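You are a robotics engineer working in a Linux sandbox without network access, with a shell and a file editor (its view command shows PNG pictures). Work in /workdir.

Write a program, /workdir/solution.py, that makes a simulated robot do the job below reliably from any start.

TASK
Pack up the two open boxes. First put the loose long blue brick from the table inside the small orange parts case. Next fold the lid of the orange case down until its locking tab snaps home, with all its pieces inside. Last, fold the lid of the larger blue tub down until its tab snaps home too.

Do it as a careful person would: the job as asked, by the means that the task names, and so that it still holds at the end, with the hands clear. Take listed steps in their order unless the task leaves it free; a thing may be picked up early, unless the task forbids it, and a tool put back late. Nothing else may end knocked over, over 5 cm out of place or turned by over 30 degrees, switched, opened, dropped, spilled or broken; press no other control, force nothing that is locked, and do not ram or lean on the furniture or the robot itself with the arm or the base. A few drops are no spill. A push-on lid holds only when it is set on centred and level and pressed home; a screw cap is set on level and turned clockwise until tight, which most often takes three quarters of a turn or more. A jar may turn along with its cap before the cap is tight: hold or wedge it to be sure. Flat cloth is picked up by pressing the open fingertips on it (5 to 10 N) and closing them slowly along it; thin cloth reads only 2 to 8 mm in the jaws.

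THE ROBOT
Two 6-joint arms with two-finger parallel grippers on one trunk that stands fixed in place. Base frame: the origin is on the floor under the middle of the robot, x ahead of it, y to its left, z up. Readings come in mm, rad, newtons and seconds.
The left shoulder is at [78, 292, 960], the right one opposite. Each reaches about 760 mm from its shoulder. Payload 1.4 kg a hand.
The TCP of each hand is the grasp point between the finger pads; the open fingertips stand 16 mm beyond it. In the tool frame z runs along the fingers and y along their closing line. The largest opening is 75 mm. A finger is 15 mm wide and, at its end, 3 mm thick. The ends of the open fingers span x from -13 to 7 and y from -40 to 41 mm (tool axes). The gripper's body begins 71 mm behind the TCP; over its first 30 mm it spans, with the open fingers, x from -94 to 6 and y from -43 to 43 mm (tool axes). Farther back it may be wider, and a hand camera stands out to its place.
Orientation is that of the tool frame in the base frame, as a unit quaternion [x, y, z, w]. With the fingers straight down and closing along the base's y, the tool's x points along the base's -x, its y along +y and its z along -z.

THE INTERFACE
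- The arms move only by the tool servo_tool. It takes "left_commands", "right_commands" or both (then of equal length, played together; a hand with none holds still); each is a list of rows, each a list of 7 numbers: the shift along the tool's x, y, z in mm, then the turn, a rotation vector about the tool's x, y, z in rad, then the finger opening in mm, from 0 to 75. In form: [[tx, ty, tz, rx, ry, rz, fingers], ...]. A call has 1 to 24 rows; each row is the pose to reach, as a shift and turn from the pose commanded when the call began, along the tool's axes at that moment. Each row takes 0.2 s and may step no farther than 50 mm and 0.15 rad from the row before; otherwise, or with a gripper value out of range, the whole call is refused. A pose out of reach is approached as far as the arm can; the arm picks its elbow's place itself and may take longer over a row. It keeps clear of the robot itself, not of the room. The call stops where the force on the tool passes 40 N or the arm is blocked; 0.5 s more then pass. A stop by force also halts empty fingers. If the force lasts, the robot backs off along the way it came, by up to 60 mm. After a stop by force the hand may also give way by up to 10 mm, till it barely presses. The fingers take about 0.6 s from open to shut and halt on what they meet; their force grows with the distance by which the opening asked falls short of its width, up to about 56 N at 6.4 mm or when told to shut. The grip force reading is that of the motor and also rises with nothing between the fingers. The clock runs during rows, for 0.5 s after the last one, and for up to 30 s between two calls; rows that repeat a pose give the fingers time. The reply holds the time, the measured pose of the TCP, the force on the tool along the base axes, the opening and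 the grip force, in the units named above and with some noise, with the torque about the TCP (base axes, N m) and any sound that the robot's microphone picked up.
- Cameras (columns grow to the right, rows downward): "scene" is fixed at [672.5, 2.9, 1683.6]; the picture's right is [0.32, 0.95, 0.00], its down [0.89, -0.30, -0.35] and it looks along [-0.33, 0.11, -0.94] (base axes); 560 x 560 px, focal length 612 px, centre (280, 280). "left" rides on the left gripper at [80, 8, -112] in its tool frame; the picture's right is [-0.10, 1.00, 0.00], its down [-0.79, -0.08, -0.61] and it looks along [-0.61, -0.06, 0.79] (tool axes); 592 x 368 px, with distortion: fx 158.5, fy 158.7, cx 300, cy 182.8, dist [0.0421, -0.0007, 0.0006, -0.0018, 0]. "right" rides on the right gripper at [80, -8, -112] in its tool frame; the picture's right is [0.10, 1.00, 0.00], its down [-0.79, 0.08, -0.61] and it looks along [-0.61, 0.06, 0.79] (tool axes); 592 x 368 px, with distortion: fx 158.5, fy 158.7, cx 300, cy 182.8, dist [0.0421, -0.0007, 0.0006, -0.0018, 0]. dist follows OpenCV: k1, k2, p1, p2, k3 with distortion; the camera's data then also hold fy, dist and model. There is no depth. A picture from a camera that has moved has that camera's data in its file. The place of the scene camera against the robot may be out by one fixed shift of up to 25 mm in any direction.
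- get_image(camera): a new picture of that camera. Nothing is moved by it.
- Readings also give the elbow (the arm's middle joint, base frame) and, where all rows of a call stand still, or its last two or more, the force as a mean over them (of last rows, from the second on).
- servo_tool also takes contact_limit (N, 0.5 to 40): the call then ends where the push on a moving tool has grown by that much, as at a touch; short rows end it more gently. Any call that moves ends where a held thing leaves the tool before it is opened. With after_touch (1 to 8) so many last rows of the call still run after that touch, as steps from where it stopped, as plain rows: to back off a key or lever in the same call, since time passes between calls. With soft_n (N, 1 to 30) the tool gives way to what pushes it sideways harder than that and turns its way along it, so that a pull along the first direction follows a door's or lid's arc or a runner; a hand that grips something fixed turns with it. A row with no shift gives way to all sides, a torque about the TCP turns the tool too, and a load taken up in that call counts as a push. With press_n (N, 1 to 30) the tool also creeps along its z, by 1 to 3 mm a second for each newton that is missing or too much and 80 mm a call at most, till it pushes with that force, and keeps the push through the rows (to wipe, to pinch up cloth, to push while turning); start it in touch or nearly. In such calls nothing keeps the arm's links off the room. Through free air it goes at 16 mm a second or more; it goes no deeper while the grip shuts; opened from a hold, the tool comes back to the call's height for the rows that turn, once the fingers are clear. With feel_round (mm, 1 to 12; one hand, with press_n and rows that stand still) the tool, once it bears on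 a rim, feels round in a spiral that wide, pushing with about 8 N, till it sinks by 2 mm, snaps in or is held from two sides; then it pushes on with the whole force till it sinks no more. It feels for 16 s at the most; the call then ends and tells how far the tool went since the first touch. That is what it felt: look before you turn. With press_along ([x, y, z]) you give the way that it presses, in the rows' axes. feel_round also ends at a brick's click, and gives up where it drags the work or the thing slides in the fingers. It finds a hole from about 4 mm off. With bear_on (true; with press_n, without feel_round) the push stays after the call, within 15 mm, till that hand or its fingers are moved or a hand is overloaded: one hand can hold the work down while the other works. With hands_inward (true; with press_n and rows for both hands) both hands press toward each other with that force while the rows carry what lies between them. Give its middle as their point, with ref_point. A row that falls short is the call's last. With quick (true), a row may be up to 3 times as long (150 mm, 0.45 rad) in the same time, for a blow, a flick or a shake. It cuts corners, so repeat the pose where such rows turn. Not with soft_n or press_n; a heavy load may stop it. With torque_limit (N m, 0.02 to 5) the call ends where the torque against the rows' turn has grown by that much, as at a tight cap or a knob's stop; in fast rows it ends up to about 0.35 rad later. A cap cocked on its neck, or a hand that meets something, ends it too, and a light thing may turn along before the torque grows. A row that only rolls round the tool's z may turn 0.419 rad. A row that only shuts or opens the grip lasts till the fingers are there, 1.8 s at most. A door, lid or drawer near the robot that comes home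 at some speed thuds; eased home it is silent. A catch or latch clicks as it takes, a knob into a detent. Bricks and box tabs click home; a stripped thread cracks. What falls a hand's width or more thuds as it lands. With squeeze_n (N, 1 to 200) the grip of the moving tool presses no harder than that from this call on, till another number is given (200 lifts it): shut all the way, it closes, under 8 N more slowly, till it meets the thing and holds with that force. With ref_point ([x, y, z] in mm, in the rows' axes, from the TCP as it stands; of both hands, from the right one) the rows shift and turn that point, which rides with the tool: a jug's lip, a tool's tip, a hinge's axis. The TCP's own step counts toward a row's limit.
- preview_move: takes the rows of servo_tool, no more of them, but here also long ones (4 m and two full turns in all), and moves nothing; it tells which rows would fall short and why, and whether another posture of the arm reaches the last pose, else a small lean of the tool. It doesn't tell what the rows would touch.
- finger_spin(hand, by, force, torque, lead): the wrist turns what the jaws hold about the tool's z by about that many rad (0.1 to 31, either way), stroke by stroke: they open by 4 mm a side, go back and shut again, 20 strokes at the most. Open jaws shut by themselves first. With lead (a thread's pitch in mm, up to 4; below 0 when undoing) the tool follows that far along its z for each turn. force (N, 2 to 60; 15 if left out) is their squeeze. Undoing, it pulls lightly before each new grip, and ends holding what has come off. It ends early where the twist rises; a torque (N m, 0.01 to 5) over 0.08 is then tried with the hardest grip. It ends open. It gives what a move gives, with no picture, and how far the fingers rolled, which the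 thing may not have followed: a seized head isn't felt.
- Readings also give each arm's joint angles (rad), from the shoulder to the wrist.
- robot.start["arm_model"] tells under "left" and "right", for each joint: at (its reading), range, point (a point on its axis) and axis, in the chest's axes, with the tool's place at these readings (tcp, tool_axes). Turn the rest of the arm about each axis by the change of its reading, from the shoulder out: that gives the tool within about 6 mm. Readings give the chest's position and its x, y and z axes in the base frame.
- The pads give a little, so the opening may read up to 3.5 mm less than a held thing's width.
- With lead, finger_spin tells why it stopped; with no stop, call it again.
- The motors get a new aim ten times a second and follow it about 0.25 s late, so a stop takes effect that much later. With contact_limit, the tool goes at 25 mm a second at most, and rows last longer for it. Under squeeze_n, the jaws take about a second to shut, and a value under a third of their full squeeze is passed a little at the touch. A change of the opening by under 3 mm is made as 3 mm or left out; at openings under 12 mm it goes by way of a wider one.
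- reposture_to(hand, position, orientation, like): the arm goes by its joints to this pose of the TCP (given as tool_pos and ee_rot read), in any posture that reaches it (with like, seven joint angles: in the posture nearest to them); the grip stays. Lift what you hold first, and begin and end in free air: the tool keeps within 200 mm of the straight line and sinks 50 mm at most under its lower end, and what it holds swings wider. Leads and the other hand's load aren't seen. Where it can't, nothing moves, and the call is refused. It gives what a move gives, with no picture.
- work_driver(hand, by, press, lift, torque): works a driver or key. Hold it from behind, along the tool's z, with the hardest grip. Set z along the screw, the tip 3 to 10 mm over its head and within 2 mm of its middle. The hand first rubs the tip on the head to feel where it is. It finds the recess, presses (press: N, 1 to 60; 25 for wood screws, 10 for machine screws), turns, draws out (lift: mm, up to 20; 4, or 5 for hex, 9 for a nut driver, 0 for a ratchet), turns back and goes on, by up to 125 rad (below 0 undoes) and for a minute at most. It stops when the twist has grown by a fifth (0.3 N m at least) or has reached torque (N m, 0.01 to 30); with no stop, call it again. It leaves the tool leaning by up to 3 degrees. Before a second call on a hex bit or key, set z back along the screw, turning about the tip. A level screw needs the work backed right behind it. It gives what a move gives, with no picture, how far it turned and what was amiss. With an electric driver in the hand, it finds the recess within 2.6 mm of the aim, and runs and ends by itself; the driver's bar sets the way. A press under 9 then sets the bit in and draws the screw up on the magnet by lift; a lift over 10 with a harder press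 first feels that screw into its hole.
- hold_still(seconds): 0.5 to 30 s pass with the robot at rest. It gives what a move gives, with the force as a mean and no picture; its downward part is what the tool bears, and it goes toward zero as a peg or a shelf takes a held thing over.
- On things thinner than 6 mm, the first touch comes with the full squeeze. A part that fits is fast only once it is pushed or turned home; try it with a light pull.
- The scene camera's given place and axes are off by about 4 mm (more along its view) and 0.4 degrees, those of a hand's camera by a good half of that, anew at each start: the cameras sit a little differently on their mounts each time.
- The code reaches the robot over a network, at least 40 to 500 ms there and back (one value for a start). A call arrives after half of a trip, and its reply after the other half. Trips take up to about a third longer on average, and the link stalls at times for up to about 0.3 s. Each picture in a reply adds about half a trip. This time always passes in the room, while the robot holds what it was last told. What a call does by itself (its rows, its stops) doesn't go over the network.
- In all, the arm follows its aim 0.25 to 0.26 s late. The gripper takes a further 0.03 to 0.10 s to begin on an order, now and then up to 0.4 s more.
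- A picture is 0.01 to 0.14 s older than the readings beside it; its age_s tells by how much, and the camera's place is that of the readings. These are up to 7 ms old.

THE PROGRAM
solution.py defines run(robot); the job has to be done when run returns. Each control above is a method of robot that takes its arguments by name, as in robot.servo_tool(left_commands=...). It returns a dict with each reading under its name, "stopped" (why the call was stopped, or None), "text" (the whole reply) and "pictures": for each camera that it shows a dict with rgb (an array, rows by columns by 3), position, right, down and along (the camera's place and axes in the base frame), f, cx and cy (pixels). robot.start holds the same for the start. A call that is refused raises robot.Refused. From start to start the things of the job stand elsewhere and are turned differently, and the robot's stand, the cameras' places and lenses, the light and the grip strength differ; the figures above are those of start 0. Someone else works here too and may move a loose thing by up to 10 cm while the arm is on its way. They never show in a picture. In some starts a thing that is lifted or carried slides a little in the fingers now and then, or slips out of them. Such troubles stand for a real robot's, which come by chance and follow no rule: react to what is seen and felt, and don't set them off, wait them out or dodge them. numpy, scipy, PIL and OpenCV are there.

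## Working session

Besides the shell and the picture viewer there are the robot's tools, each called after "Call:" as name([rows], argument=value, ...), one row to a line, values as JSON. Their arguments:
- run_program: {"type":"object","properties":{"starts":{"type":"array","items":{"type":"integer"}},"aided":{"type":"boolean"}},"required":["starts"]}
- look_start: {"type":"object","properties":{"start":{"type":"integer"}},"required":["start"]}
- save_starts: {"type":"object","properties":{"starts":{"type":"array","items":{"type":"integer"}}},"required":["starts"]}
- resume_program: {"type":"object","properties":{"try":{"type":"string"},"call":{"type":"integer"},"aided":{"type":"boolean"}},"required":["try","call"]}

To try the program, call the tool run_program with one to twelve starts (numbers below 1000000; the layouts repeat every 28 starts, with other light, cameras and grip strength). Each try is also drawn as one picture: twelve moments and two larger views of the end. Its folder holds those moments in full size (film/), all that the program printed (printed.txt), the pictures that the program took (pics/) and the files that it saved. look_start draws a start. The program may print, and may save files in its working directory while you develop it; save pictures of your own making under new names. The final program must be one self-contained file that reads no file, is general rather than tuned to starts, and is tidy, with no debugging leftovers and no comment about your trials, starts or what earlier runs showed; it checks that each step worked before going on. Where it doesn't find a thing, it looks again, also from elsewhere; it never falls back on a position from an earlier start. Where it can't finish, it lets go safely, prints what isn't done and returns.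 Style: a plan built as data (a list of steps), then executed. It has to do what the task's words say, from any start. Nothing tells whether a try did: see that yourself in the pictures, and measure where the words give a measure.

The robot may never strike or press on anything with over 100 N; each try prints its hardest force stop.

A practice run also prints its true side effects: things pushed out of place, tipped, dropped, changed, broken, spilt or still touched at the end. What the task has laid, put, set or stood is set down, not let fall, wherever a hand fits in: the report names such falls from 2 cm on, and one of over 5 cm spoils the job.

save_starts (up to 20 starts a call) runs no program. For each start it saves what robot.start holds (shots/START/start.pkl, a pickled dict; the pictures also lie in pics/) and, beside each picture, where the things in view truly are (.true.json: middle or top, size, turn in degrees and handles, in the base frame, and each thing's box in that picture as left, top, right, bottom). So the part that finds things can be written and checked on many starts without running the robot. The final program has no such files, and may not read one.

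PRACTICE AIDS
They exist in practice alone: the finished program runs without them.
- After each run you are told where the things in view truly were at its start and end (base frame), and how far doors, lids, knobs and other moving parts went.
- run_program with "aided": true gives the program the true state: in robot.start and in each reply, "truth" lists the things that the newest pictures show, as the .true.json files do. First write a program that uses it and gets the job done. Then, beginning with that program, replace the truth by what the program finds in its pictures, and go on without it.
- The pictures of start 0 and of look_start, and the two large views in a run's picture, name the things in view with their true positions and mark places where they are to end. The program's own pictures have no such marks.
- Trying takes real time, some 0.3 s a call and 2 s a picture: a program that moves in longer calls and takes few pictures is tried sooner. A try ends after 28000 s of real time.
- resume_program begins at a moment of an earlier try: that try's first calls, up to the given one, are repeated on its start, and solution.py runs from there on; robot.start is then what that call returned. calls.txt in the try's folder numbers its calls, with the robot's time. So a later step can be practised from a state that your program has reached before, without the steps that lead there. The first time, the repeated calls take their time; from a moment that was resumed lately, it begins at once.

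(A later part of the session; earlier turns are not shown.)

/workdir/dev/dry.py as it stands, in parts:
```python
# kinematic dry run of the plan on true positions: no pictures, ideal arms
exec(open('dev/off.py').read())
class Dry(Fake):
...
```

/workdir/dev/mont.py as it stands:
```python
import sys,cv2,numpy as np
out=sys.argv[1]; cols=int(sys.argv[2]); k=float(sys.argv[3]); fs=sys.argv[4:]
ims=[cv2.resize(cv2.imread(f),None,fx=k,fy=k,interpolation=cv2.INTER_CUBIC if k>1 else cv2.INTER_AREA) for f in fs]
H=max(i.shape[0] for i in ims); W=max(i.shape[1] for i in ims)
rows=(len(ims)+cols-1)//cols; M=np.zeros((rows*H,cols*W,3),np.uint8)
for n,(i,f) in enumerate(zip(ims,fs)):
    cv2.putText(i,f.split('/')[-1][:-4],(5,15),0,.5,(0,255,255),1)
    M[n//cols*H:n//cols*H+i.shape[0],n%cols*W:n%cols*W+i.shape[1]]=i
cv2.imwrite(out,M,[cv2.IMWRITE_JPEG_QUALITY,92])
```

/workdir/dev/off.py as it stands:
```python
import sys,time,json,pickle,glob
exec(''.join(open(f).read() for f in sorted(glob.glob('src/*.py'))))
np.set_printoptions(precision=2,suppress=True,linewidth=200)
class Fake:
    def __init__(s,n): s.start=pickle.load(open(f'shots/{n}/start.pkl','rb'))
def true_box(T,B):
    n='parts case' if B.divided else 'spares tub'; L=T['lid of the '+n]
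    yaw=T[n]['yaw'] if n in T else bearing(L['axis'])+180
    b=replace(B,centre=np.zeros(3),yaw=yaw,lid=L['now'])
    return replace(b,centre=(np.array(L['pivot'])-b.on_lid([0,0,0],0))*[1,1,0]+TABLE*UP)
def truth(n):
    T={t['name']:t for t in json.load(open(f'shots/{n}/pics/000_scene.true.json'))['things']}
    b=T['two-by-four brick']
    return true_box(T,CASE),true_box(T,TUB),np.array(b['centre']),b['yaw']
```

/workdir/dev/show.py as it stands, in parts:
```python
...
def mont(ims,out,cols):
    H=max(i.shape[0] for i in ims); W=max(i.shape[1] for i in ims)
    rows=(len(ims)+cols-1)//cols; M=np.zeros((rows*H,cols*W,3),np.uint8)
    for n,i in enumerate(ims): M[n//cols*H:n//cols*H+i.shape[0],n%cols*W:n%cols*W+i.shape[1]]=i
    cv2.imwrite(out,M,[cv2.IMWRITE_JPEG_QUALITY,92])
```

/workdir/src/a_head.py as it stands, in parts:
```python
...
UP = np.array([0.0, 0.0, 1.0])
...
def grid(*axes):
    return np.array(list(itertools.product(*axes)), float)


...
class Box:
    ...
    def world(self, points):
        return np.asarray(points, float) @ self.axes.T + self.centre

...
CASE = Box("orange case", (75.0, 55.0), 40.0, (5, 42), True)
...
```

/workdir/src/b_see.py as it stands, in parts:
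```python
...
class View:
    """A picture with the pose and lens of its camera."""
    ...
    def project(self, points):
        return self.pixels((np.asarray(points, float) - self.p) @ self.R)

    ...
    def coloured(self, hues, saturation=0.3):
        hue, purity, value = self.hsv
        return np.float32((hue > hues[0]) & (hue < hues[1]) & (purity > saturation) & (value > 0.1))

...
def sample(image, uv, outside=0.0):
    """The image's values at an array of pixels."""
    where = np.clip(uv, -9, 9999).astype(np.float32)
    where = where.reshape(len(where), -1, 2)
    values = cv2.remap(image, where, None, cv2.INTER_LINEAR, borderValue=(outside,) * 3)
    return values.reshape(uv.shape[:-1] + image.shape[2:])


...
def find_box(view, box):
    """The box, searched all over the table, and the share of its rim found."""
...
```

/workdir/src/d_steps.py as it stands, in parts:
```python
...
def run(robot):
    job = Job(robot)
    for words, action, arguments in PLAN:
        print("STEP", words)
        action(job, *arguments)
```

```bash
cd /workdir; cut -c1-215 runs/005_start4/printed.txt | sed 's/ brick=\[810.*//' | head -150
```

```text
START  case=[588, -172, 782],-124,0 lid=115  tub=[588, 260, 798],-135,0 lid=115 brick=[445, 49, 766],-143,0
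STEP find the things
  1 t=3.6 l survey>clear_hands>park>travel n=15 tip=[253.1 422.7 983.1] lag=[ 0.6  1.1 -0.9] [ 0.2  0.5 -0.2] F=[4.1, 0.2, 2.7] op=75.0/0.0
  2 t=8.1 r survey>clear_hands>park>travel n=19 tip=[ 254.1 -422.4  984.9] lag=[ 1.6 -0.9  0.9] [-0.1  0.5 -0.1] F=[5.8, -2.0, 3.0] op=75.0/0.1
  3 PIC scene survey case=[588, -172, 782],-124,0 lid=115  tub=[588, 260, 798],-135,0 lid=115 brick=[445, 49, 766],-143,0
       find_box [ 588.3 -172.4  768. ] -124.0 share=1.00
       find_box [588.1 260.9 767. ] -134.9 share=1.00
       find_brick [444.1  43.9 765. ] 37 [32. 16. 10.]
STEP put the blue brick into the orange case
  4 t=18.8 r pack_brick>face>travel n=13 tip=[ 570.4 -191.6  887.2] lag=[-2.7 -3.9  1.1] [-0.2  0.3 -0.6] F=[-8.3, 0.1, -0.7] op=75.0/0.1
  5 t=19.6 r pack_brick>face>rest n=1 tip=[ 570.1 -190.5  887.5] lag=[-3.  -2.8  1.4] [-0.2  0.1 -0.6] F=[-5.8, -0.7, -0.6] op=75.0/0.0
  6 PIC right pack_brick>face>align case=[588, -172, 782],-124,0 lid=115 lid=115 brick=[445, 49, 766],-143,0
       hand_error [-0.4 -0.4  0.5] [-0.1 -3.7  2.7] share=1.00
  7 t=23.5 r pack_brick>pick_brick>travel n=10 tip=[444.8  43.4 803.6] lag=[ 0.7 -0.7  3.6] [ 0.5 -0.2  0.1] F=[-9.7, -9.9, 0.1] op=49.9/0.2
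  8 t=24.3 r pack_brick>pick_brick>settle n=1 tip=[445.2  42.9 802.1] lag=[ 1.6 -1.6  4.9] [ 0.6 -0.2 -0.1] F=[-4.1, -3.9, 1.5] op=49.9/0.0
  9 t=25.1 r pack_brick>pick_brick>settle n=1 tip=[444.2  44.4 801.8] lag=[ 1.5 -1.   6.3] [ 0.8 -0.2  0. ] F=[-2.6, -2.8, 1.6] op=49.9/0.1
 10 PIC right pack_brick>pick_brick>brick_near case=[588, -172, 782],-124,0 lid=115  tub=[588, 260, 798],-135,0 lid=115 brick=[445, 49, 766],-143,0
       find_brick [447.5  51.3 765. ] 36 [32. 16. 10.]
 11 t=26.4 r pack_brick>pick_brick>move n=2 tip=[444.4  48.9 781.8] lag=[-1.5 -3.7  4.4] [0.3 0.5 0.2] F=[-6.1, -6.4, -0.1] op=49.9/0.1
 12 t=27.2 r pack_brick>pick_brick>settle n=1 tip=[450.   53.7 783.5] lag=[ 1.5 -0.8  5.9] [ 0.3 -0.3  0.1] F=[-1.7, -1.4, -0.6] op=49.9/0.1
 13 t=28.0 r pack_brick>pick_brick>settle n=1 tip=[448.8  52.8 781. ] lag=[2.4 0.2 4.5] [ 0.2 -0.3  0.1] F=[1.6, 0.4, 1.1] op=49.9/0.1
 14 t=29.6 r pack_brick>pick_brick>touch_down n=5 tip=[449.8  54.  768. ] lag=[ 3.3  1.3 15.5] [ 0.5 -0.7 -0.1] F=[-2.1, -1.8, 4.7] op=49.9/0.0
 15 t=30.6 r pack_brick>pick_brick>touch_down n=2 tip=[449.8  54.1 767.6] lag=[ 3.3  1.4 23.1] [ 0.5 -0.5 -0. ] F=[0.6, 0.1, 7.0] op=49.9/0.1
 16 PIC right pack_brick>pick_brick>brick_near case=[588, -172, 782],-124,0 lid=115  tub=[588, 260, 798],-135,0 lid=115 brick=[445, 49, 766],-143,0
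       find_brick [440.2  44.7 765. ] 37 [32. 16. 10.]
 17 t=32.3 r pack_brick>pick_brick>shift>move n=4 tip=[448.4  52.8 772.5] lag=[-0.2 -2.4 -3.8] [-0.3  0.5  0.2] F=[-8.2, -8.0, -0.7] op=49.9/0.0
 18 t=33.1 r pack_brick>pick_brick>move n=1 tip=[437.7  43.6 768.8] lag=[-1.2 -2.2 -7.5] [-0.7  0.8  0.1] F=[10.3, 8.7, -1.5] op=49.9/0.1
 19 t=33.9 r pack_brick>pick_brick>settle n=1 tip=[439.3  43.8 776.7] lag=[ -1.6  -2.8 -10.1] [-1.   0.8 -0. ] F=[7.3, 6.3, -2.2] op=49.9/0.0
 20 t=34.7 r pack_brick>pick_brick>settle n=1 tip=[439.6  44.1 780.4] lag=[ -1.9  -3.1 -10.7] [-1.2  0.9 -0.1] F=[4.9, 3.3, -2.5] op=49.9/0.1
 21 t=36.3 r pack_brick>pick_brick>touch_down n=5 tip=[442.7  47.  770.6] lag=[ 0.9 -0.5  3.3] [ 0.  -0.2 -0.1] F=[0.3, -0.1, 1.0] op=49.9/0.0
 22 t=37.2 r pack_brick>pick_brick>touch_down n=2 tip=[444.6  48.9 768.1] lag=[2.6 1.3 8.7] [ 0.3 -0.9 -0.1] F=[-0.1, 0.6, 1.5] op=49.9/0.0
 23 t=38.2 r pack_brick>pick_brick>touch_down n=2 tip=[444.2  49.  761.1] lag=[2.3 1.4 8.7] [ 0.3 -0.7 -0.1] F=[-0.3, -0.8, 3.0] op=49.9/0.0
 24 t=39.2 r pack_brick>pick_brick>touch_down n=2 tip=[444.5  48.8 761. ] lag=[ 2.6  1.2 15.6] [ 0.3 -0.7 -0.2] F=[2.0, 1.1, 4.7] op=49.9/0.0
 25 PIC right pack_brick>pick_brick>brick_near case=[588, -172, 782],-124,0 lid=115  tub=[588, 260, 798],-135,0 lid=115 brick=[445, 49, 766],-143,0
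       find_brick [440.3  44.  765. ] 36 [32. 16. 10.]
 26 t=40.9 r pack_brick>pick_brick>shift>move n=4 tip=[443.3  47.9 781.9] lag=[-2.6 -3.5 -9.2] [-0.8  0.8  0.1] F=[9.5, 9.6, -0.9] op=49.9/0.1
 27 t=41.7 r pack_brick>pick_brick>move n=1 tip=[441.1  44.8 787.5] lag=[-0.7 -1.8 -3.6] [-0.4  0.3 -0.1] F=[-3.0, -3.5, -1.7] op=49.9/0.0
 28 t=42.5 r pack_brick>pick_brick>settle n=1 tip=[441.3  46.3 787.1] lag=[0.1 0.2 0.3] [-0.1 -0.1 -0. ] F=[7.5, 6.1, 0.6] op=49.9/0.2
 29 t=43.3 r pack_brick>pick_brick>settle n=1 tip=[441.   43.8 783.9] lag=[ 0.5 -0.5  1.2] [-0.1 -0.3 -0.2] F=[-1.0, -1.4, 0.4] op=49.9/0.2
 30 t=44.9 r pack_brick>pick_brick>touch_down n=5 tip=[440.8  44.6 766.3] lag=[0.3 0.2 7.5] [ 0.2 -0.3 -0.2] F=[-2.9, -2.1, 0.9] op=49.9/0.1
 31 t=45.9 r pack_brick>pick_brick>touch_down n=2 tip=[442.7  46.5 759.8] lag=[2.1 2.1 9. ] [ 0.4 -0.5 -0.2] F=[-0.4, -1.2, 3.2] op=49.9/0.0
 32 t=46.8 r pack_brick>pick_brick>touch_down n=2 tip=[442.9  46.3 759.3] lag=[ 2.3  1.9 15.5] [ 0.4 -0.5 -0.2] F=[-0.8, -0.1, 4.7] op=49.9/0.0
 33 PIC right pack_brick>pick_brick>brick_near case=[588, -172, 782],-124,0 lid=115  tub=[588, 260, 798],-135,0 lid=115 brick=[445, 49, 766],-143,0
       find_brick [440.9  43.1 765. ] 36 [32. 16. 10.]
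 34 t=48.6 r pack_brick>pick_brick>grip n=3 tip=[443.1  49.1 760.2] lag=[ 2.5  4.5 15.6] [ 1.  -0.7 -0.2] F=[-2.1, -1.2, 4.0] op=15.0/56.0
 35 t=50.4 r pack_brick>pick_brick>shift>move n=6 tip=[440.7  46.2 800.2] lag=[ -2.3  -3.  -10.6] [-0.7  0.8 -0.1] F=[1.1, 0.8, -1.6] op=15.0/55.8
 36 t=53.6 r pack_brick>place_brick>travel n=13 tip=[ 566.2 -202.4  820.6] lag=[-1.   1.2 -8.3] [-0.4  0.7 -0.2] F=[1.7, 0.0, -1.0] op=15.0/55.9
 37 t=54.4 r pack_brick>place_brick>settle n=1 tip=[ 565.6 -203.7  824.9] lag=[ -2.2   0.8 -10.6] [-0.7  1.4 -0.3] F=[-1.2, -0.2, -2.4] op=15.0/55.7
 38 t=55.1 r pack_brick>place_brick>settle n=1 tip=[ 568.2 -203.   831.8] lag=[-1.1  1.2 -7.1] [-0.5  0.6 -0.1] F=[2.0, 0.5, -0.8] op=15.0/55.8
 39 t=55.9 r pack_brick>place_brick>settle n=1 tip=[ 567.6 -203.6  829.6] lag=[-1.1  0.9 -7.1] [-0.5  0.6 -0. ] F=[1.1, 1.1, 0.4] op=15.0/55.5
 40 PIC right pack_brick>place_brick>align case=[588, -172, 782],-124,0 lid=115 lid=115 brick=[567, -199, 838],-124,4
       hand_error [-0.2 -0.9  0.5] [-0.1 -1.3  1.7] share=0.87
 41 t=57.9 r pack_brick>place_brick>move n=1 tip=[ 567.7 -203.5  836.6] lag=[-1.1  1.1 -0.1] [-0.2  0.1  0. ] F=[-2.9, 0.2, 0.0] op=15.0/56.2
 42 t=58.7 r pack_brick>place_brick>settle n=1 tip=[ 569.2 -202.8  835.7] lag=[0.5 1.6 4.9] [ 0.2 -0.7 -0.1] F=[3.6, 0.3, 0.9] op=15.0/56.1
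 43 t=59.5 r pack_brick>place_brick>settle n=1 tip=[ 567.6 -203.2  830.9] lag=[0.4 1.8 5.5] [ 0.1 -0.3 -0.1] F=[-4.3, -0.5, 0.5] op=15.0/55.7
 44 t=61.1 r pack_brick>place_brick>move n=5 tip=[ 569.6 -202.9  789.4] lag=[2.4 2.1 8.9] [ 0.2 -0.5 -0. ] F=[-0.9, 0.3, 2.2] op=15.0/56.5
 45 t=61.9 r pack_brick>place_brick>settle n=1 tip=[ 566.  -203.4  781.9] lag=[0.7 2.  5.8] [ 0.3 -0.2  0. ] F=[2.2, 0.4, 1.2] op=15.0/56.3
 46 t=63.2 r pack_brick>place_brick>touch_down n=4 tip=[ 568.  -202.4  768.6] lag=[ 2.6  3.  14.4] [ 0.4 -0.7  0.1] F=[6.6, 0.5, 2.9] op=15.0/56.2
 47 t=64.3 r pack_brick>place_brick>touch_down n=2 tip=[ 568.2 -202.1  768.2] lag=[ 2.7  3.3 22. ] [ 0.3 -0.8  0.1] F=[4.8, 0.0, 7.6] op=15.0/56.0
 48 t=66.1 r pack_brick>place_brick>grip n=3 tip=[ 567.1 -202.6  764.9] lag=[ 1.7  2.8 22.9] [ 0.4 -0.4  0.1] F=[-3.0, -0.5, 0.0] op=27.1/0.1
 49 t=68.3 r pack_brick>place_brick>move n=8 tip=[ 560.3 -204.2  811.1] lag=[-4.7  1.3 -9.9] [-0.   1.1  0.1] F=[4.3, 1.4, -2.1] op=27.1/0.1
 50 t=71.6 r pack_brick>face>travel n=13 tip=[ 569.4 -186.8  883.4] lag=[-3.4  0.9 -2.5] [-0.5  0.7  0.4] F=[5.8, 0.6, -0.5] op=27.1/0.1
 51 t=72.3 r pack_brick>face>rest n=1 tip=[ 569.8 -187.   883.4] lag=[-3.1  0.7 -2.5] [-0.6  0.5  0.3] F=[0.8, 1.4, -0.6] op=27.1/0.0
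 52 PIC right pack_brick>face>align case=[588, -172, 782],-124,0 lid=115 lid=115 brick=[566, -201, 770],-125,0
       hand_error [-0.7 -0.4  0.8] [-0.4 -1.6  2.5] share=1.00
STEP fold the case's lid
 53 t=74.5 r fold_lid>face>travel n=1 tip=[ 573.2 -186.5  886.8] lag=[0.2 1.2 0.7] [-0.5  0.   0.2] F=[4.2, 0.5, 0.2] op=27.1/0.1
 54 t=75.2 r fold_lid>face>rest n=1 tip=[ 573.2 -186.5  886.7] lag=[0.2 1.2 0.6] [-0.5  0.   0.2] F=[3.7, 0.8, 0.2] op=27.1/0.0
 55 PIC right fold_lid>face>align case=[588, -172, 782],-124,0 lid=115 lid=115 brick=[566, -201, 770],-125,0
       hand_error [-0.5 -0.5  0.8] [-0.5 -1.8  2.4] share=1.00
 56 t=82.0 r fold_lid>travel n=21 tip=[ 605.8 -310.6  895.2] lag=[-3.7  1.1  4.7] [ 0.1 -0.1 -0.1] F=[-9.2, 2.4, 2.2] op=60.1/0.1
 57 t=82.8 r fold_lid>settle n=1 tip=[ 609.3 -312.   891.7] lag=[-3.1  0.5  5. ] [ 0.2 -0.2 -0.1] F=[-5.0, 1.0, 1.3] op=60.1/0.1
 58 PIC right fold_lid case=[588, -172, 782],-124,0 lid=115 lid=115 brick=[566, -201, 770],-125,0
 59 t=84.5 r fold_lid>move n=5 tip=[ 639.1 -264.7  886.4] lag=[-2.2  1.2  5.1] [ 0.3 -0.  -0.1] F=[-5.7, 1.2, 2.5] op=60.1/0.1
 60 PIC right fold_lid case=[588, -172, 782],-124,0 lid=115 lid=115 brick=[566, -201, 770],-125,0
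 61 t=86.2 r fold_lid>grip n=3 tip=[ 639.1 -264.3  887.7] lag=[-2.1  1.6  6.3] [ 0.5 -0.   0.4] F=[-4.4, 1.5, 2.4] op=2.4/55.9
 62 PIC right fold_lid case=[588, -172, 782],-124,0 lid=113.8 lid=115 brick=[566, -201, 770],-125,0
 63 t=87.1 r fold_lid>move n=1 tip=[ 639.1 -264.2  887.7] lag=[-2.1  1.7  6.3] [ 0.5 -0.   0.4] F=[-4.1, 0.9, 1.7] op=2.4/55.9
 64 PIC scene fold_lid case=[588, -172, 782],-124,0 lid=113.7 lid=115 brick=[566, -201, 770],-125,0
 65 t=89.5 r fold_lid>move n=8 tip=[ 620.8 -251.8  894.3] lag=[-0.5  0.6  6.3] [ 0.8 -0.3  1. ] F=[5.7, -1.3, 1.1] op=2.4/55.7
 66 PIC scene fold_lid case=[589, -173, 783],-124,0 lid=98 lid=115 brick=[567, -202, 770],-125,0
 67 t=91.8 r fold_lid>move n=8 tip=[ 601.3 -237.2  893.7] lag=[0.6 1.3 6. ] [ 0.4 -0.7  1.2] F=[2.5, -1.7, 2.5] op=2.4/56.2
 68 PIC scene fold_lid case=[591, -173, 782],-124,0 lid=81.5 lid=115 brick=[569, -203, 770],-125,0
 69 t=94.2 r fold_lid>move n=8 tip=[ 582.2 -223.6  885.7] lag=[1.1 1.7 4.9] [ 0.2 -1.2  0.9] F=[2.3, -1.6, 3.0] op=2.4/56.0
 70 PIC scene fold_lid case=[594, -174, 783],-124,0 lid=65.1 lid=115 brick=[572, -203, 770],-125,0
 71 t=96.5 r fold_lid>move n=8 tip=[ 564.7 -213.5  872.6] lag=[0.9 0.1 5.1] [ 0.5 -0.2  0.3] F=[0.5, 0.2, 2.3] op=2.4/55.5
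 72 PIC scene fold_lid case=[593, -176, 782],-125,0 lid=50.3 lid=115 brick=[571, -205, 770],-126,0
 73 PIC right fold_lid case=[593, -176, 782],-125,0 lid=50.3 lid=115 brick=[571, -205, 770],-126,0
 74 t=98.2 r fold_lid>grip n=3 tip=[ 564.9 -213.9  872.2] lag=[ 1.  -0.2  4.7] [ 0.2 -0.2  0.1] F=[0.9, -0.9, 0.0] op=30.4/0.1
 75 t=99.8 r fold_lid>move n=5 tip=[ 529.9 -256.4  864.7] lag=[-0.5  0.5 -6.9] [ 0.4  1.6 -0.3] F=[3.1, 0.2, -2.6] op=30.4/0.0
 76 PIC right fold_lid case=[593, -176, 782],-125,0 lid=3.1 lid=115 brick=[571, -205, 770],-126,0
 77 t=105.3 r fold_lid>park>travel n=24 tip=[ 445.1 -411.1  876. ] lag=[-2.7  2.7 -5. ] [0.3 0.3 0.4] F=[2.2, -0.5, -2.1] op=30.4/0.1
 78 t=108.7 r fold_lid>park>travel n=14 tip=[ 251.6 -419.   980.3] lag=[-0.9  2.3 -3.7] [0.5 0.4 0.5] F=[0.4, -0.2, -3.0] op=30.4/0.0
 79 PIC scene fold_lid case=[593, -176, 782],-125,0 lid=2.6  tub=[588, 260, 798],-135,0 lid=115 brick=[571, -205, 770],-126,0
STEP snap the case shut
 80 t=110.2 r snap_lid>grip n=3 tip=[ 251.4 -419.4  980.6] lag=[-1.1  2.  -3.4] [0.4 0.4 0.3] F=[-0.5, 0.2, -1.3] op=0.0/38.9
 81 t=114.3 r snap_lid>face>travel n=17 tip=[ 549.7 -210.4  938.3] lag=[-4.1 -3.2  2.4] [-0.4  0.3 -0.6] F=[-7.8, -1.1, -1.9] op=0.0/38.5
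 82 t=115.2 r snap_lid>face>rest n=1 tip=[ 550.5 -209.9  938.8] lag=[-3.3 -2.8  2.9] [-0.2  0.2 -0.6] F=[-3.0, 0.1, -0.8] op=0.0/38.4
 83 PIC right snap_lid>face>align case=[593, -176, 782],-125,0 lid=2.6 lid=115 brick=[571, -205, 770],-126,0
       hand_error [-0.7 -0.5  0.8] [-4.3  1.4  2.6] share=0.95
 84 t=119.0 r snap_lid>travel n=8 tip=[ 605.2 -188.6  899.8] lag=[-4.  -2.2  1.8] [0.1 0.4 0.3] F=[-2.8, -0.9, -0.2] op=0.0/38.6
 85 t=119.8 r snap_lid>settle n=1 tip=[ 610.5 -186.1  901.5] lag=[-1.9 -1.4  4.8] [0.2 0.  0.1] F=[2.0, -0.2, 0.5] op=0.0/39.0
 86 t=120.6 r snap_lid>settle n=1 tip=[ 612.3 -185.8  901.5] lag=[ 0.8 -0.8  7.4] [ 0.3 -0.6 -0.1] F=[1.1, 0.1, 0.9] op=0.0/38.6
 87 t=121.4 r snap_lid>settle n=1 tip=[ 609.7 -186.4  895.7] lag=[ 0.6 -0.8  4.3] [ 0.4 -0.4 -0.1] F=[-8.4, -1.4, -0.7] op=0.0/37.9
 88 PIC right snap_lid case=[593, -176, 782],-125,0 lid=2.6 lid=115 brick=[571, -205, 770],-126,0
 89 t=125.7 r snap_lid>move n=18 tip=[ 559.9 -149.9  814.9] lag=[ 3.6 -0.2 10.8] [ 0.5 -0.9  0.1] F=[0.8, -1.6, 4.2] op=0.0/39.0
 90 PIC right snap_lid case=[593, -176, 782],-125,0 lid=2.5 lid=115 brick=[571, -205, 770],-126,0
 91 t=127.2 r snap_lid>press n=4 tip=[ 559.6 -150.3  813.6] lag=[21.2  6.1 28.1] [ 1.4 -5.4 -0. ] F=[1.2, -0.5, 5.7] op=0.0/38.1
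 92 PIC scene snap_lid case=[593, -176, 782],-125,0 lid=2.1 lid=115 brick=[571, -205, 770],-126,0
 93 t=128.7 r snap_lid>press n=4 tip=[ 559.2 -151.3  811.7] lag=[36.1  9.7 44.4] [ 2.5 -8.9 -0. ] F=[-5.1, -1.1, 9.1] op=0.0/39.0
 94 PIC scene snap_lid case=[593, -176, 782],-125,0 lid=1.8 lid=115 brick=[571, -205, 770],-126,0
 95 t=130.0 r snap_lid>press n=3 tip=[ 557.  -150.9  808. ] lag=[50.1 14.9 58. ] [  3.4 -12.1  -0. ] F=[-1.8, -1.4, 13.4] op=0.0/38.8 heard: click
 96 PIC scene snap_lid case=[593, -176, 782],-125,0 lid=-0 lid=115 brick=[571, -205, 770],-126,0
 97 PIC right snap_lid case=[593, -176, 782],-125,0 lid=-0 lid=115 brick=[571, -205, 770],-126,0
 98 t=132.3 r snap_lid>unpress n=7 tip=[ 559.  -150.1  811.3] lag=[-0.9 -0.1 -3.6] [-0.3 -0.  -0.1] F=[-4.5, -1.7, -0.9] op=0.0/38.8
 99 t=133.7 r snap_lid>shift>move n=4 tip=[ 555.7 -152.4  852. ] lag=[-3.1 -2.2 -9.1] [-0.2  0.9 -0. ] F=[1.1, 0.8, -2.9] op=0.0/38.9
100 PIC right snap_lid case=[593, -176, 782],-125,0 lid=-0 lid=115 brick=[571, -205, 770],-126,0
101 t=137.4 r snap_lid>park>travel n=15 tip=[ 255.  -422.4  983.3] lag=[ 2.3 -0.9 -0.7] [-0.2 -0.1  0. ] F=[3.2, -1.9, 2.9] op=0.0/38.6
102 PIC scene snap_lid case=[593, -176, 782],-125,0 lid=-0  tub=[588, 260, 798],-135,0 lid=115 brick=[571, -205, 770],-126,0
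STEP fold the tub's lid
103 t=142.9 r fold_lid>face>travel n=24 tip=[549.4  19.6 963.9] lag=[-1.5 -3.   1.7] [-0.1  0.3 -0.1] F=[-7.5, -5.0, -2.1] op=0.0/38.8
104 t=145.0 r fold_lid>face>travel n=7 tip=[500.3 174.  962.2] lag=[-1.3 -0.5  3.4] [-0.  -0.1 -0. ] F=[3.9, 3.7, 1.4] op=0.0/38.2
105 t=145.8 r fold_lid>face>rest n=1 tip=[499.9 175.1 962.1] lag=[-1.7  0.6  3.3] [-0.  -0.2  0. ] F=[-1.2, -1.5, 0.8] op=0.0/38.9
106 PIC right fold_lid>face>align case=[593, -176, 782],-125,0 lid=-0  tub=[588, 260, 798],-135,0 lid=115 brick=[571, -205, 770],-126,0
       hand_error [-1.9 -0.8  0.6] [-1.5 -0.5 -3.5] share=1.00
107 t=152.6 r fold_lid>travel n=23 tip=[585.6  75.8 964.5] lag=[0.3 1.3 8.9] [-0.3 -0.7 -0.3] F=[1.1, 0.3, 3.2] op=60.3/0.0
108 t=153.4 r fold_lid>settle n=1 tip=[584.7  74.5 957.2] lag=[-0.3  1.   8.7] [ 0.1 -0.8 -0.1] F=[0.8, 0.9, 1.9] op=60.3/0.2
109 PIC right fold_lid case=[593, -176, 782],-125,0 lid=-0  tub=[588, 260, 798],-135,0 lid=115 brick=[571, -205, 770],-126,0
110 t=155.1 r fold_lid>move n=5 tip=[622.8 111.4 956.3] lag=[-0.9 -1.1  7.7] [ 0.2 -0.9  0.2] F=[-7.1, -4.8, 2.1] op=60.3/0.0
111 t=155.9 r fold_lid>settle n=1 tip=[624.4 113.  955.9] lag=[-0.4 -1.1  7.9] [ 0.4 -0.8  0.2] F=[-3.9, -3.2, 1.1] op=60.3/0.1
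112 PIC right fold_lid case=[593, -176, 782],-125,0 lid=-0  tub=[588, 260, 798],-135,0 lid=115 brick=[571, -205, 770],-126,0
113 t=157.6 r fold_lid>grip n=3 tip=[624.3 113.4 956.2] lag=[-0.5 -0.7  8.2] [ 0.6 -0.7  0.2] F=[-5.1, -2.9, 1.4] op=2.6/56.4
114 PIC right fold_lid case=[593, -176, 782],-125,0 lid=-0  tub=[588, 260, 798],-135,0 lid=114.1 brick=[571, -205, 770],-126,0
115 t=158.5 r fold_lid>move n=1 tip=[624.3 113.5 956.2] lag=[-0.5 -0.6  8.2] [ 0.6 -0.7  0.2] F=[-5.0, -3.5, 2.0] op=2.6/56.1
116 PIC scene fold_lid case=[593, -176, 782],-125,0 lid=-0  tub=[588, 260, 798],-135,0 lid=114.1 brick=[571, -205, 770],-126,0
117 t=161.2 r fold_lid>move n=10 tip=[594.5 149.4 969. ] lag=[ 2.6  2.5 10.4] [ 1.3 -1.1  0.4] F=[7.4, 4.7, -0.3] op=2.6/55.9
118 PIC scene fold_lid case=[593, -176, 782],-125,0 lid=-0  tub=[592, 263, 798],-135,0 lid=93.5 brick=[571, -205, 770],-126,0
119 t=163.9 r fold_lid>move n=10 tip=[559.4 182.  963.8] lag=[ 0.9  1.9 11.9] [ 1.4 -0.6  0.5] F=[1.0, 1.0, 3.4] op=2.6/56.2
120 PIC scene fold_lid case=[593, -176, 782],-125,0 lid=-0  tub=[591, 261, 799],-136,0 lid=72.8 brick=[571, -205, 770],-126,0
121 t=166.8 r fold_lid>move n=10 tip=[529.5 210.3 940.6] lag=[ 0.5  0.8 11.8] [ 1.1 -0.6  0.6] F=[-6.2, -8.6, 3.4] op=2.6/55.8
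122 PIC scene fold_lid case=[593, -176, 782],-125,0 lid=-0  tub=[591, 260, 798],-136,0 lid=51.7 brick=[571, -205, 770],-126,0
123 t=169.4 r fold_lid>move n=10 tip=[506.9 233.5 903.3] lag=[-0.3  2.2 10.8] [ 0.5 -0.8  0.5] F=[-5.4, -8.9, 4.7] op=2.6/56.2
124 PIC scene fold_lid case=[593, -176, 782],-125,0 lid=-0  tub=[592, 259, 798],-136,0 lid=30.1 brick=[571, -205, 770],-126,0
125 PIC right fold_lid case=[593, -176, 782],-125,0 lid=-0  tub=[592, 259, 798],-136,0 lid=30.1 brick=[571, -205, 770],-126,0
126 t=171.5 r fold_lid>grip n=3 tip=[506.4 234.1 904.3] lag=[-0.8  2.7 11.8] [ 0.6 -0.9  0.7] F=[-0.3, -1.1, 1.1] op=29.7/0.4
127 t=173.1 r fold_lid>move n=5 tip=[469.8 191.  882.7] lag=[ 1.2 -1.3 -9.2] [-1.1  0.6 -0. ] F=[3.3, 3.6, -3.3] op=29.7/0.1
128 PIC right fold_lid case=[593, -176, 782],-125,0 lid=-0  tub=[592, 255, 798],-134,0 lid=2.6 brick=[571, -205, 770],-126,0
129 t=178.6 r fold_lid>park>travel n=24 tip=[ 505.3 -336.6  891.1] lag=[-1.4 -0.2 -6. ] [-0.4  0.8  0.2] F=[3.9, 0.1, -1.7] op=29.7/0.0
130 t=181.8 r fold_lid>park>travel n=13 tip=[ 252.6 -421.3  981.3] lag=[ 0.1  0.1 -2.7] [0.2 0.7 0.2] F=[0.2, 1.3, -2.1] op=29.7/0.0
131 PIC scene fold_lid case=[593, -176, 782],-125,0 lid=-0  tub=[592, 255, 798],-134,0 lid=2.6 brick=[571, -205, 770],-126,0
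```

View /workdir/runs/005_start4/film.png

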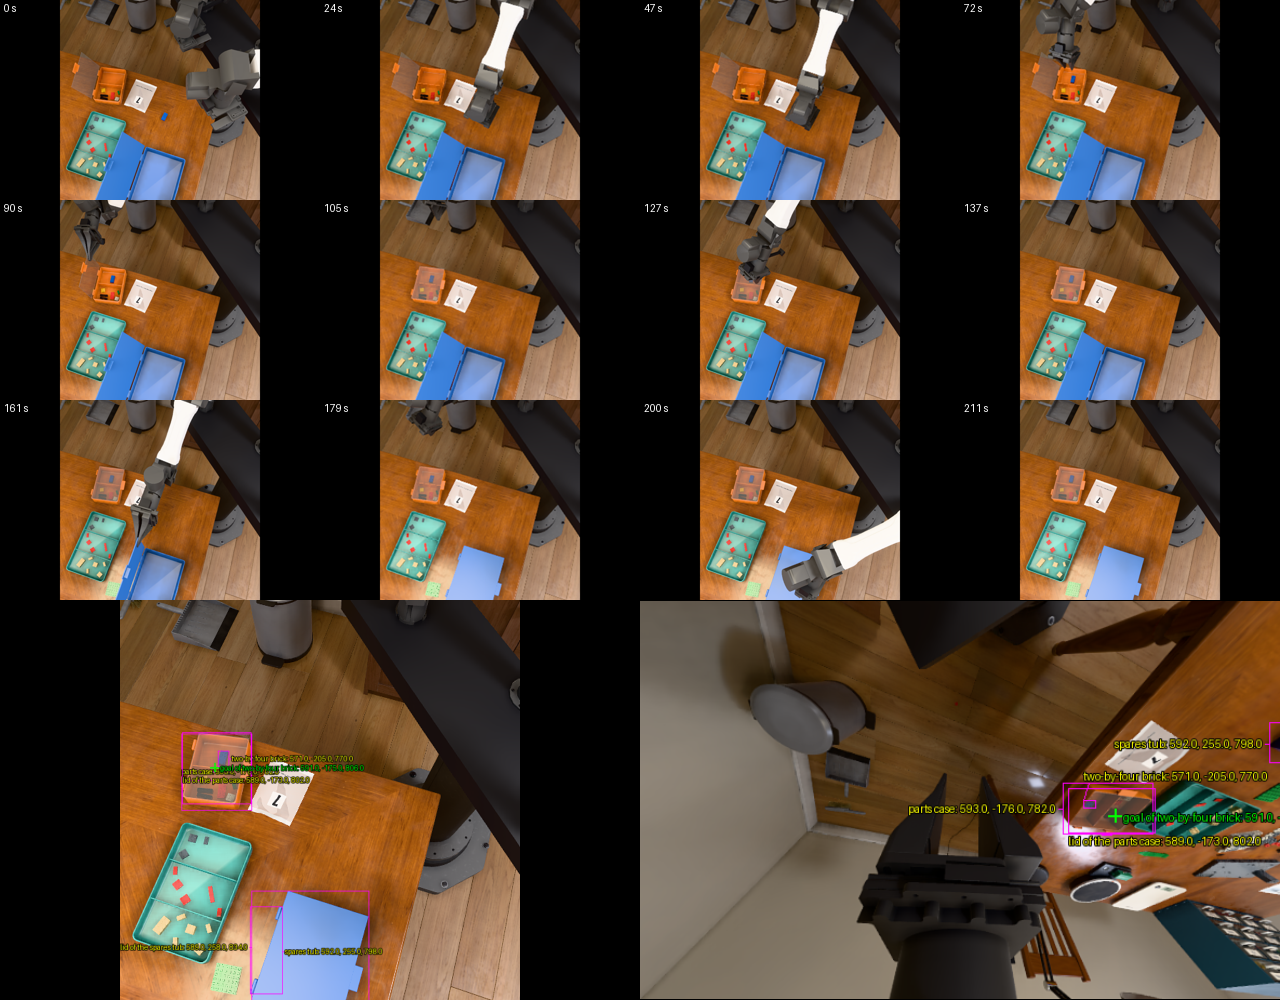

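```bash
cd /workdir; cut -c1-215 runs/005_start4/printed.txt | sed 's/ brick=\[810.*//' | sed -n 151,163p; ls runs/005_start4/pics | grep png | tr '\n' ' '; python - <<'E'
import glob,cv2,numpy as np
fs=[f for f in sorted(glob.glob('runs/005_start4/pics/*.png')) if 'scene' not in f and '000' not in f]
import subprocess
subprocess.run(['python','dev/mont.py','v/m.jpg','4','0.8']+fs)
E
```

```text
STEP snap the tub shut
132 t=183.7 l snap_lid>grip n=3 tip=[252.5 422.1 983.4] lag=[ 0.   0.6 -0.6] [0.1 0.3 0.1] F=[-0.6, -0.4, 0.0] op=0.0/39.8
133 t=187.3 l snap_lid>face>travel n=15 tip=[540.4 271.5 964.5] lag=[-4.   2.7  1.6] [ 0.  -0.   0.5] F=[-1.7, -0.9, 0.9] op=0.0/39.1
134 t=188.1 l snap_lid>face>rest n=1 tip=[540.4 271.5 964.6] lag=[-4.   2.7  1.7] [ 0.  -0.   0.5] F=[-4.9, -0.6, -1.1] op=0.0/39.2
135 PIC left snap_lid>face>align case=[593, -176, 782],-125,0 lid=-0  tub=[592, 255, 798],-134,0 lid=2.6 brick=[571, -205, 770],-126,0
       hand_error [-1.1  2.4 -0.2] [ -4.8  13.3 -12.7] share=0.77
136 t=192.2 l snap_lid>travel n=11 tip=[575.9 274.8 939. ] lag=[1.  0.8 3.5] [-0.5 -0.4 -0.3] F=[0.6, 0.4, 0.4] op=0.0/39.7
137 t=192.9 l snap_lid>settle n=1 tip=[574.9 274.2 935.8] lag=[0.8 0.7 3.1] [-0.1 -0.4 -0.2] F=[2.1, 0.4, 1.6] op=0.0/39.5
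138 PIC left snap_lid case=[593, -176, 782],-125,0 lid=-0  tub=[592, 255, 798],-134,0 lid=2.6 brick=[571, -205, 770],-126,0
139 t=197.2 l snap_lid>move n=18 tip=[545.3 300.7 841. ] lag=[-0.4 -1.  -1.7] [0.4 0.3 0.2] F=[4.0, -0.9, 1.2] op=0.0/39.4
140 PIC left snap_lid case=[593, -176, 782],-125,0 lid=-0  tub=[592, 255, 798],-134,0 lid=2.6 brick=[571, -205, 770],-126,0
141 t=198.8 l snap_lid>press n=4 tip=[542.4 299.7 835.8] lag=[12.9  0.4 18.9] [ 0.3 -4.   0.1] F=[-4.7, 0.3, 3.3] op=0.0/39.7
142 PIC scene snap_lid case=[593, -176, 782],-125,0 lid=-0  tub=[592, 255, 798],-134,0 lid=2.3 brick=[571, -205, 770],-126,0
000_left.png 000_right.png 000_scene.png 004_scene.png 008_right.png 013_right.png 020_right.png 030_right.png 040_right.png 048_right.png 063_right.png 066_right.png 070_right.png 072_right.png 074_right.png 077_scene.png 079_scene.png 081_scene.png 083_scene.png 085_scene.png 086_right.png 089_right.png 093_scene.png 098_right.png 104_right.png 106_right.png 108_scene.png 110_scene.png 112_scene.png 113_right.png 116_right.png 119_scene.png 124_right.png 128_right.png 131_right.png 133_right.png 135_scene.png 137_scene.png 139_scene.png 141_scene.png 143_scene.png 144_right.png 147_right.png 151_scene.png 155_left.png 159_left.png 161_left.png 163_scene.png 165_scene.png 167_scene.png 169_scene.png 170_left.png 173_left.png 175_scene.png 
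```

View /workdir/v/m.jpg

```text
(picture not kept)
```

```bash
cd /workdir; cat > /tmp/x.py <<'E'
exec(open('dev/off.py').read()+open('dev/show.py').read())
ims=[]
for n in range(28):
    v=View(Fake(n).start['pictures']['scene']); case,sh=find_box(v,CASE)
    o=[]
    for s in (-1,1):
        P=case.world(grid(s*np.arange(12,64,2.),np.arange(-40,41,2.),[8]))
        c=sample(v.coloured(CASE.hues,0.25),v.project(P))
        L=sample(np.log(v.rgb+20),v.project(P))
        r,g,b=sample(v.rgb,v.project(P)).T
        o+=[1-c.mean(),np.std(L[:,0]-L[:,1]),((b-r)/(b+r+30)).max()]
    print(n,np.array(o))
    u=v.project(case.centre+20*UP).astype(int); im=np.pad(np.uint8(v.rgb[:,:,::-1]),((100,100),(100,100),(0,0)))[u[1]:u[1]+200,u[0]:u[0]+200]
    im=cv2.resize(im,None,fx=1.3,fy=1.3); cv2.putText(im,str(n),(3,15),0,.5,(0,255,255)); ims.append(im)
mont(ims,'v/m.jpg',7)
E
python /tmp/x.py
```

```text
0 [ 0.09  0.34  0.18  0.    0.01 -0.66]
1 [ 0.18  0.34  0.13  0.    0.06 -0.35]
2 [ 0.11  0.34  0.21  0.    0.05 -0.4 ]
3 [ 0.16  0.35  0.27  0.    0.04 -0.43]
4 [ 0.06  0.34  0.13  0.    0.03 -0.5 ]
5 [ 0.1   0.37  0.29  0.    0.04 -0.46]
6 [ 0.18  0.35  0.31  0.    0.05 -0.31]
7 [ 0.07  0.37  0.22  0.    0.04 -0.47]
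8 [ 0.13  0.32  0.18  0.    0.07 -0.3 ]
9 [ 0.03  0.31 -0.05  0.    0.05 -0.37]
10 [ 0.13  0.33  0.24  0.    0.06 -0.32]
11 [ 0.09  0.34  0.2   0.    0.03 -0.48]
12 [ 0.16  0.32 -0.02  0.    0.02 -0.53]
13 [ 0.22  0.36  0.28  0.    0.04 -0.44]
14 [ 0.11  0.34  0.13  0.    0.02 -0.65]
15 [ 0.09  0.33  0.06  0.    0.01 -0.64]
16 [ 0.15  0.33  0.17  0.    0.02 -0.56]
17 [ 0.02  0.16 -0.11  0.    0.04 -0.35]
18 [ 0.09  0.36  0.21  0.    0.02 -0.59]
19 [ 0.15  0.33  0.16  0.    0.06 -0.37]
20 [ 0.1   0.35  0.13  0.    0.04 -0.43]
21 [ 0.2   0.36  0.32  0.    0.01 -0.68]
22 [ 0.12  0.35  0.17  0.    0.03 -0.51]
23 [ 0.08  0.35  0.09  0.    0.05 -0.41]
24 [ 0.12  0.36  0.21  0.    0.04 -0.48]
25 [ 0.13  0.35  0.1   0.    0.05 -0.45]
26 [ 0.09  0.32 -0.03  0.    0.04 -0.51]
27 [ 0.12  0.34  0.11  0.    0.05 -0.42]
```

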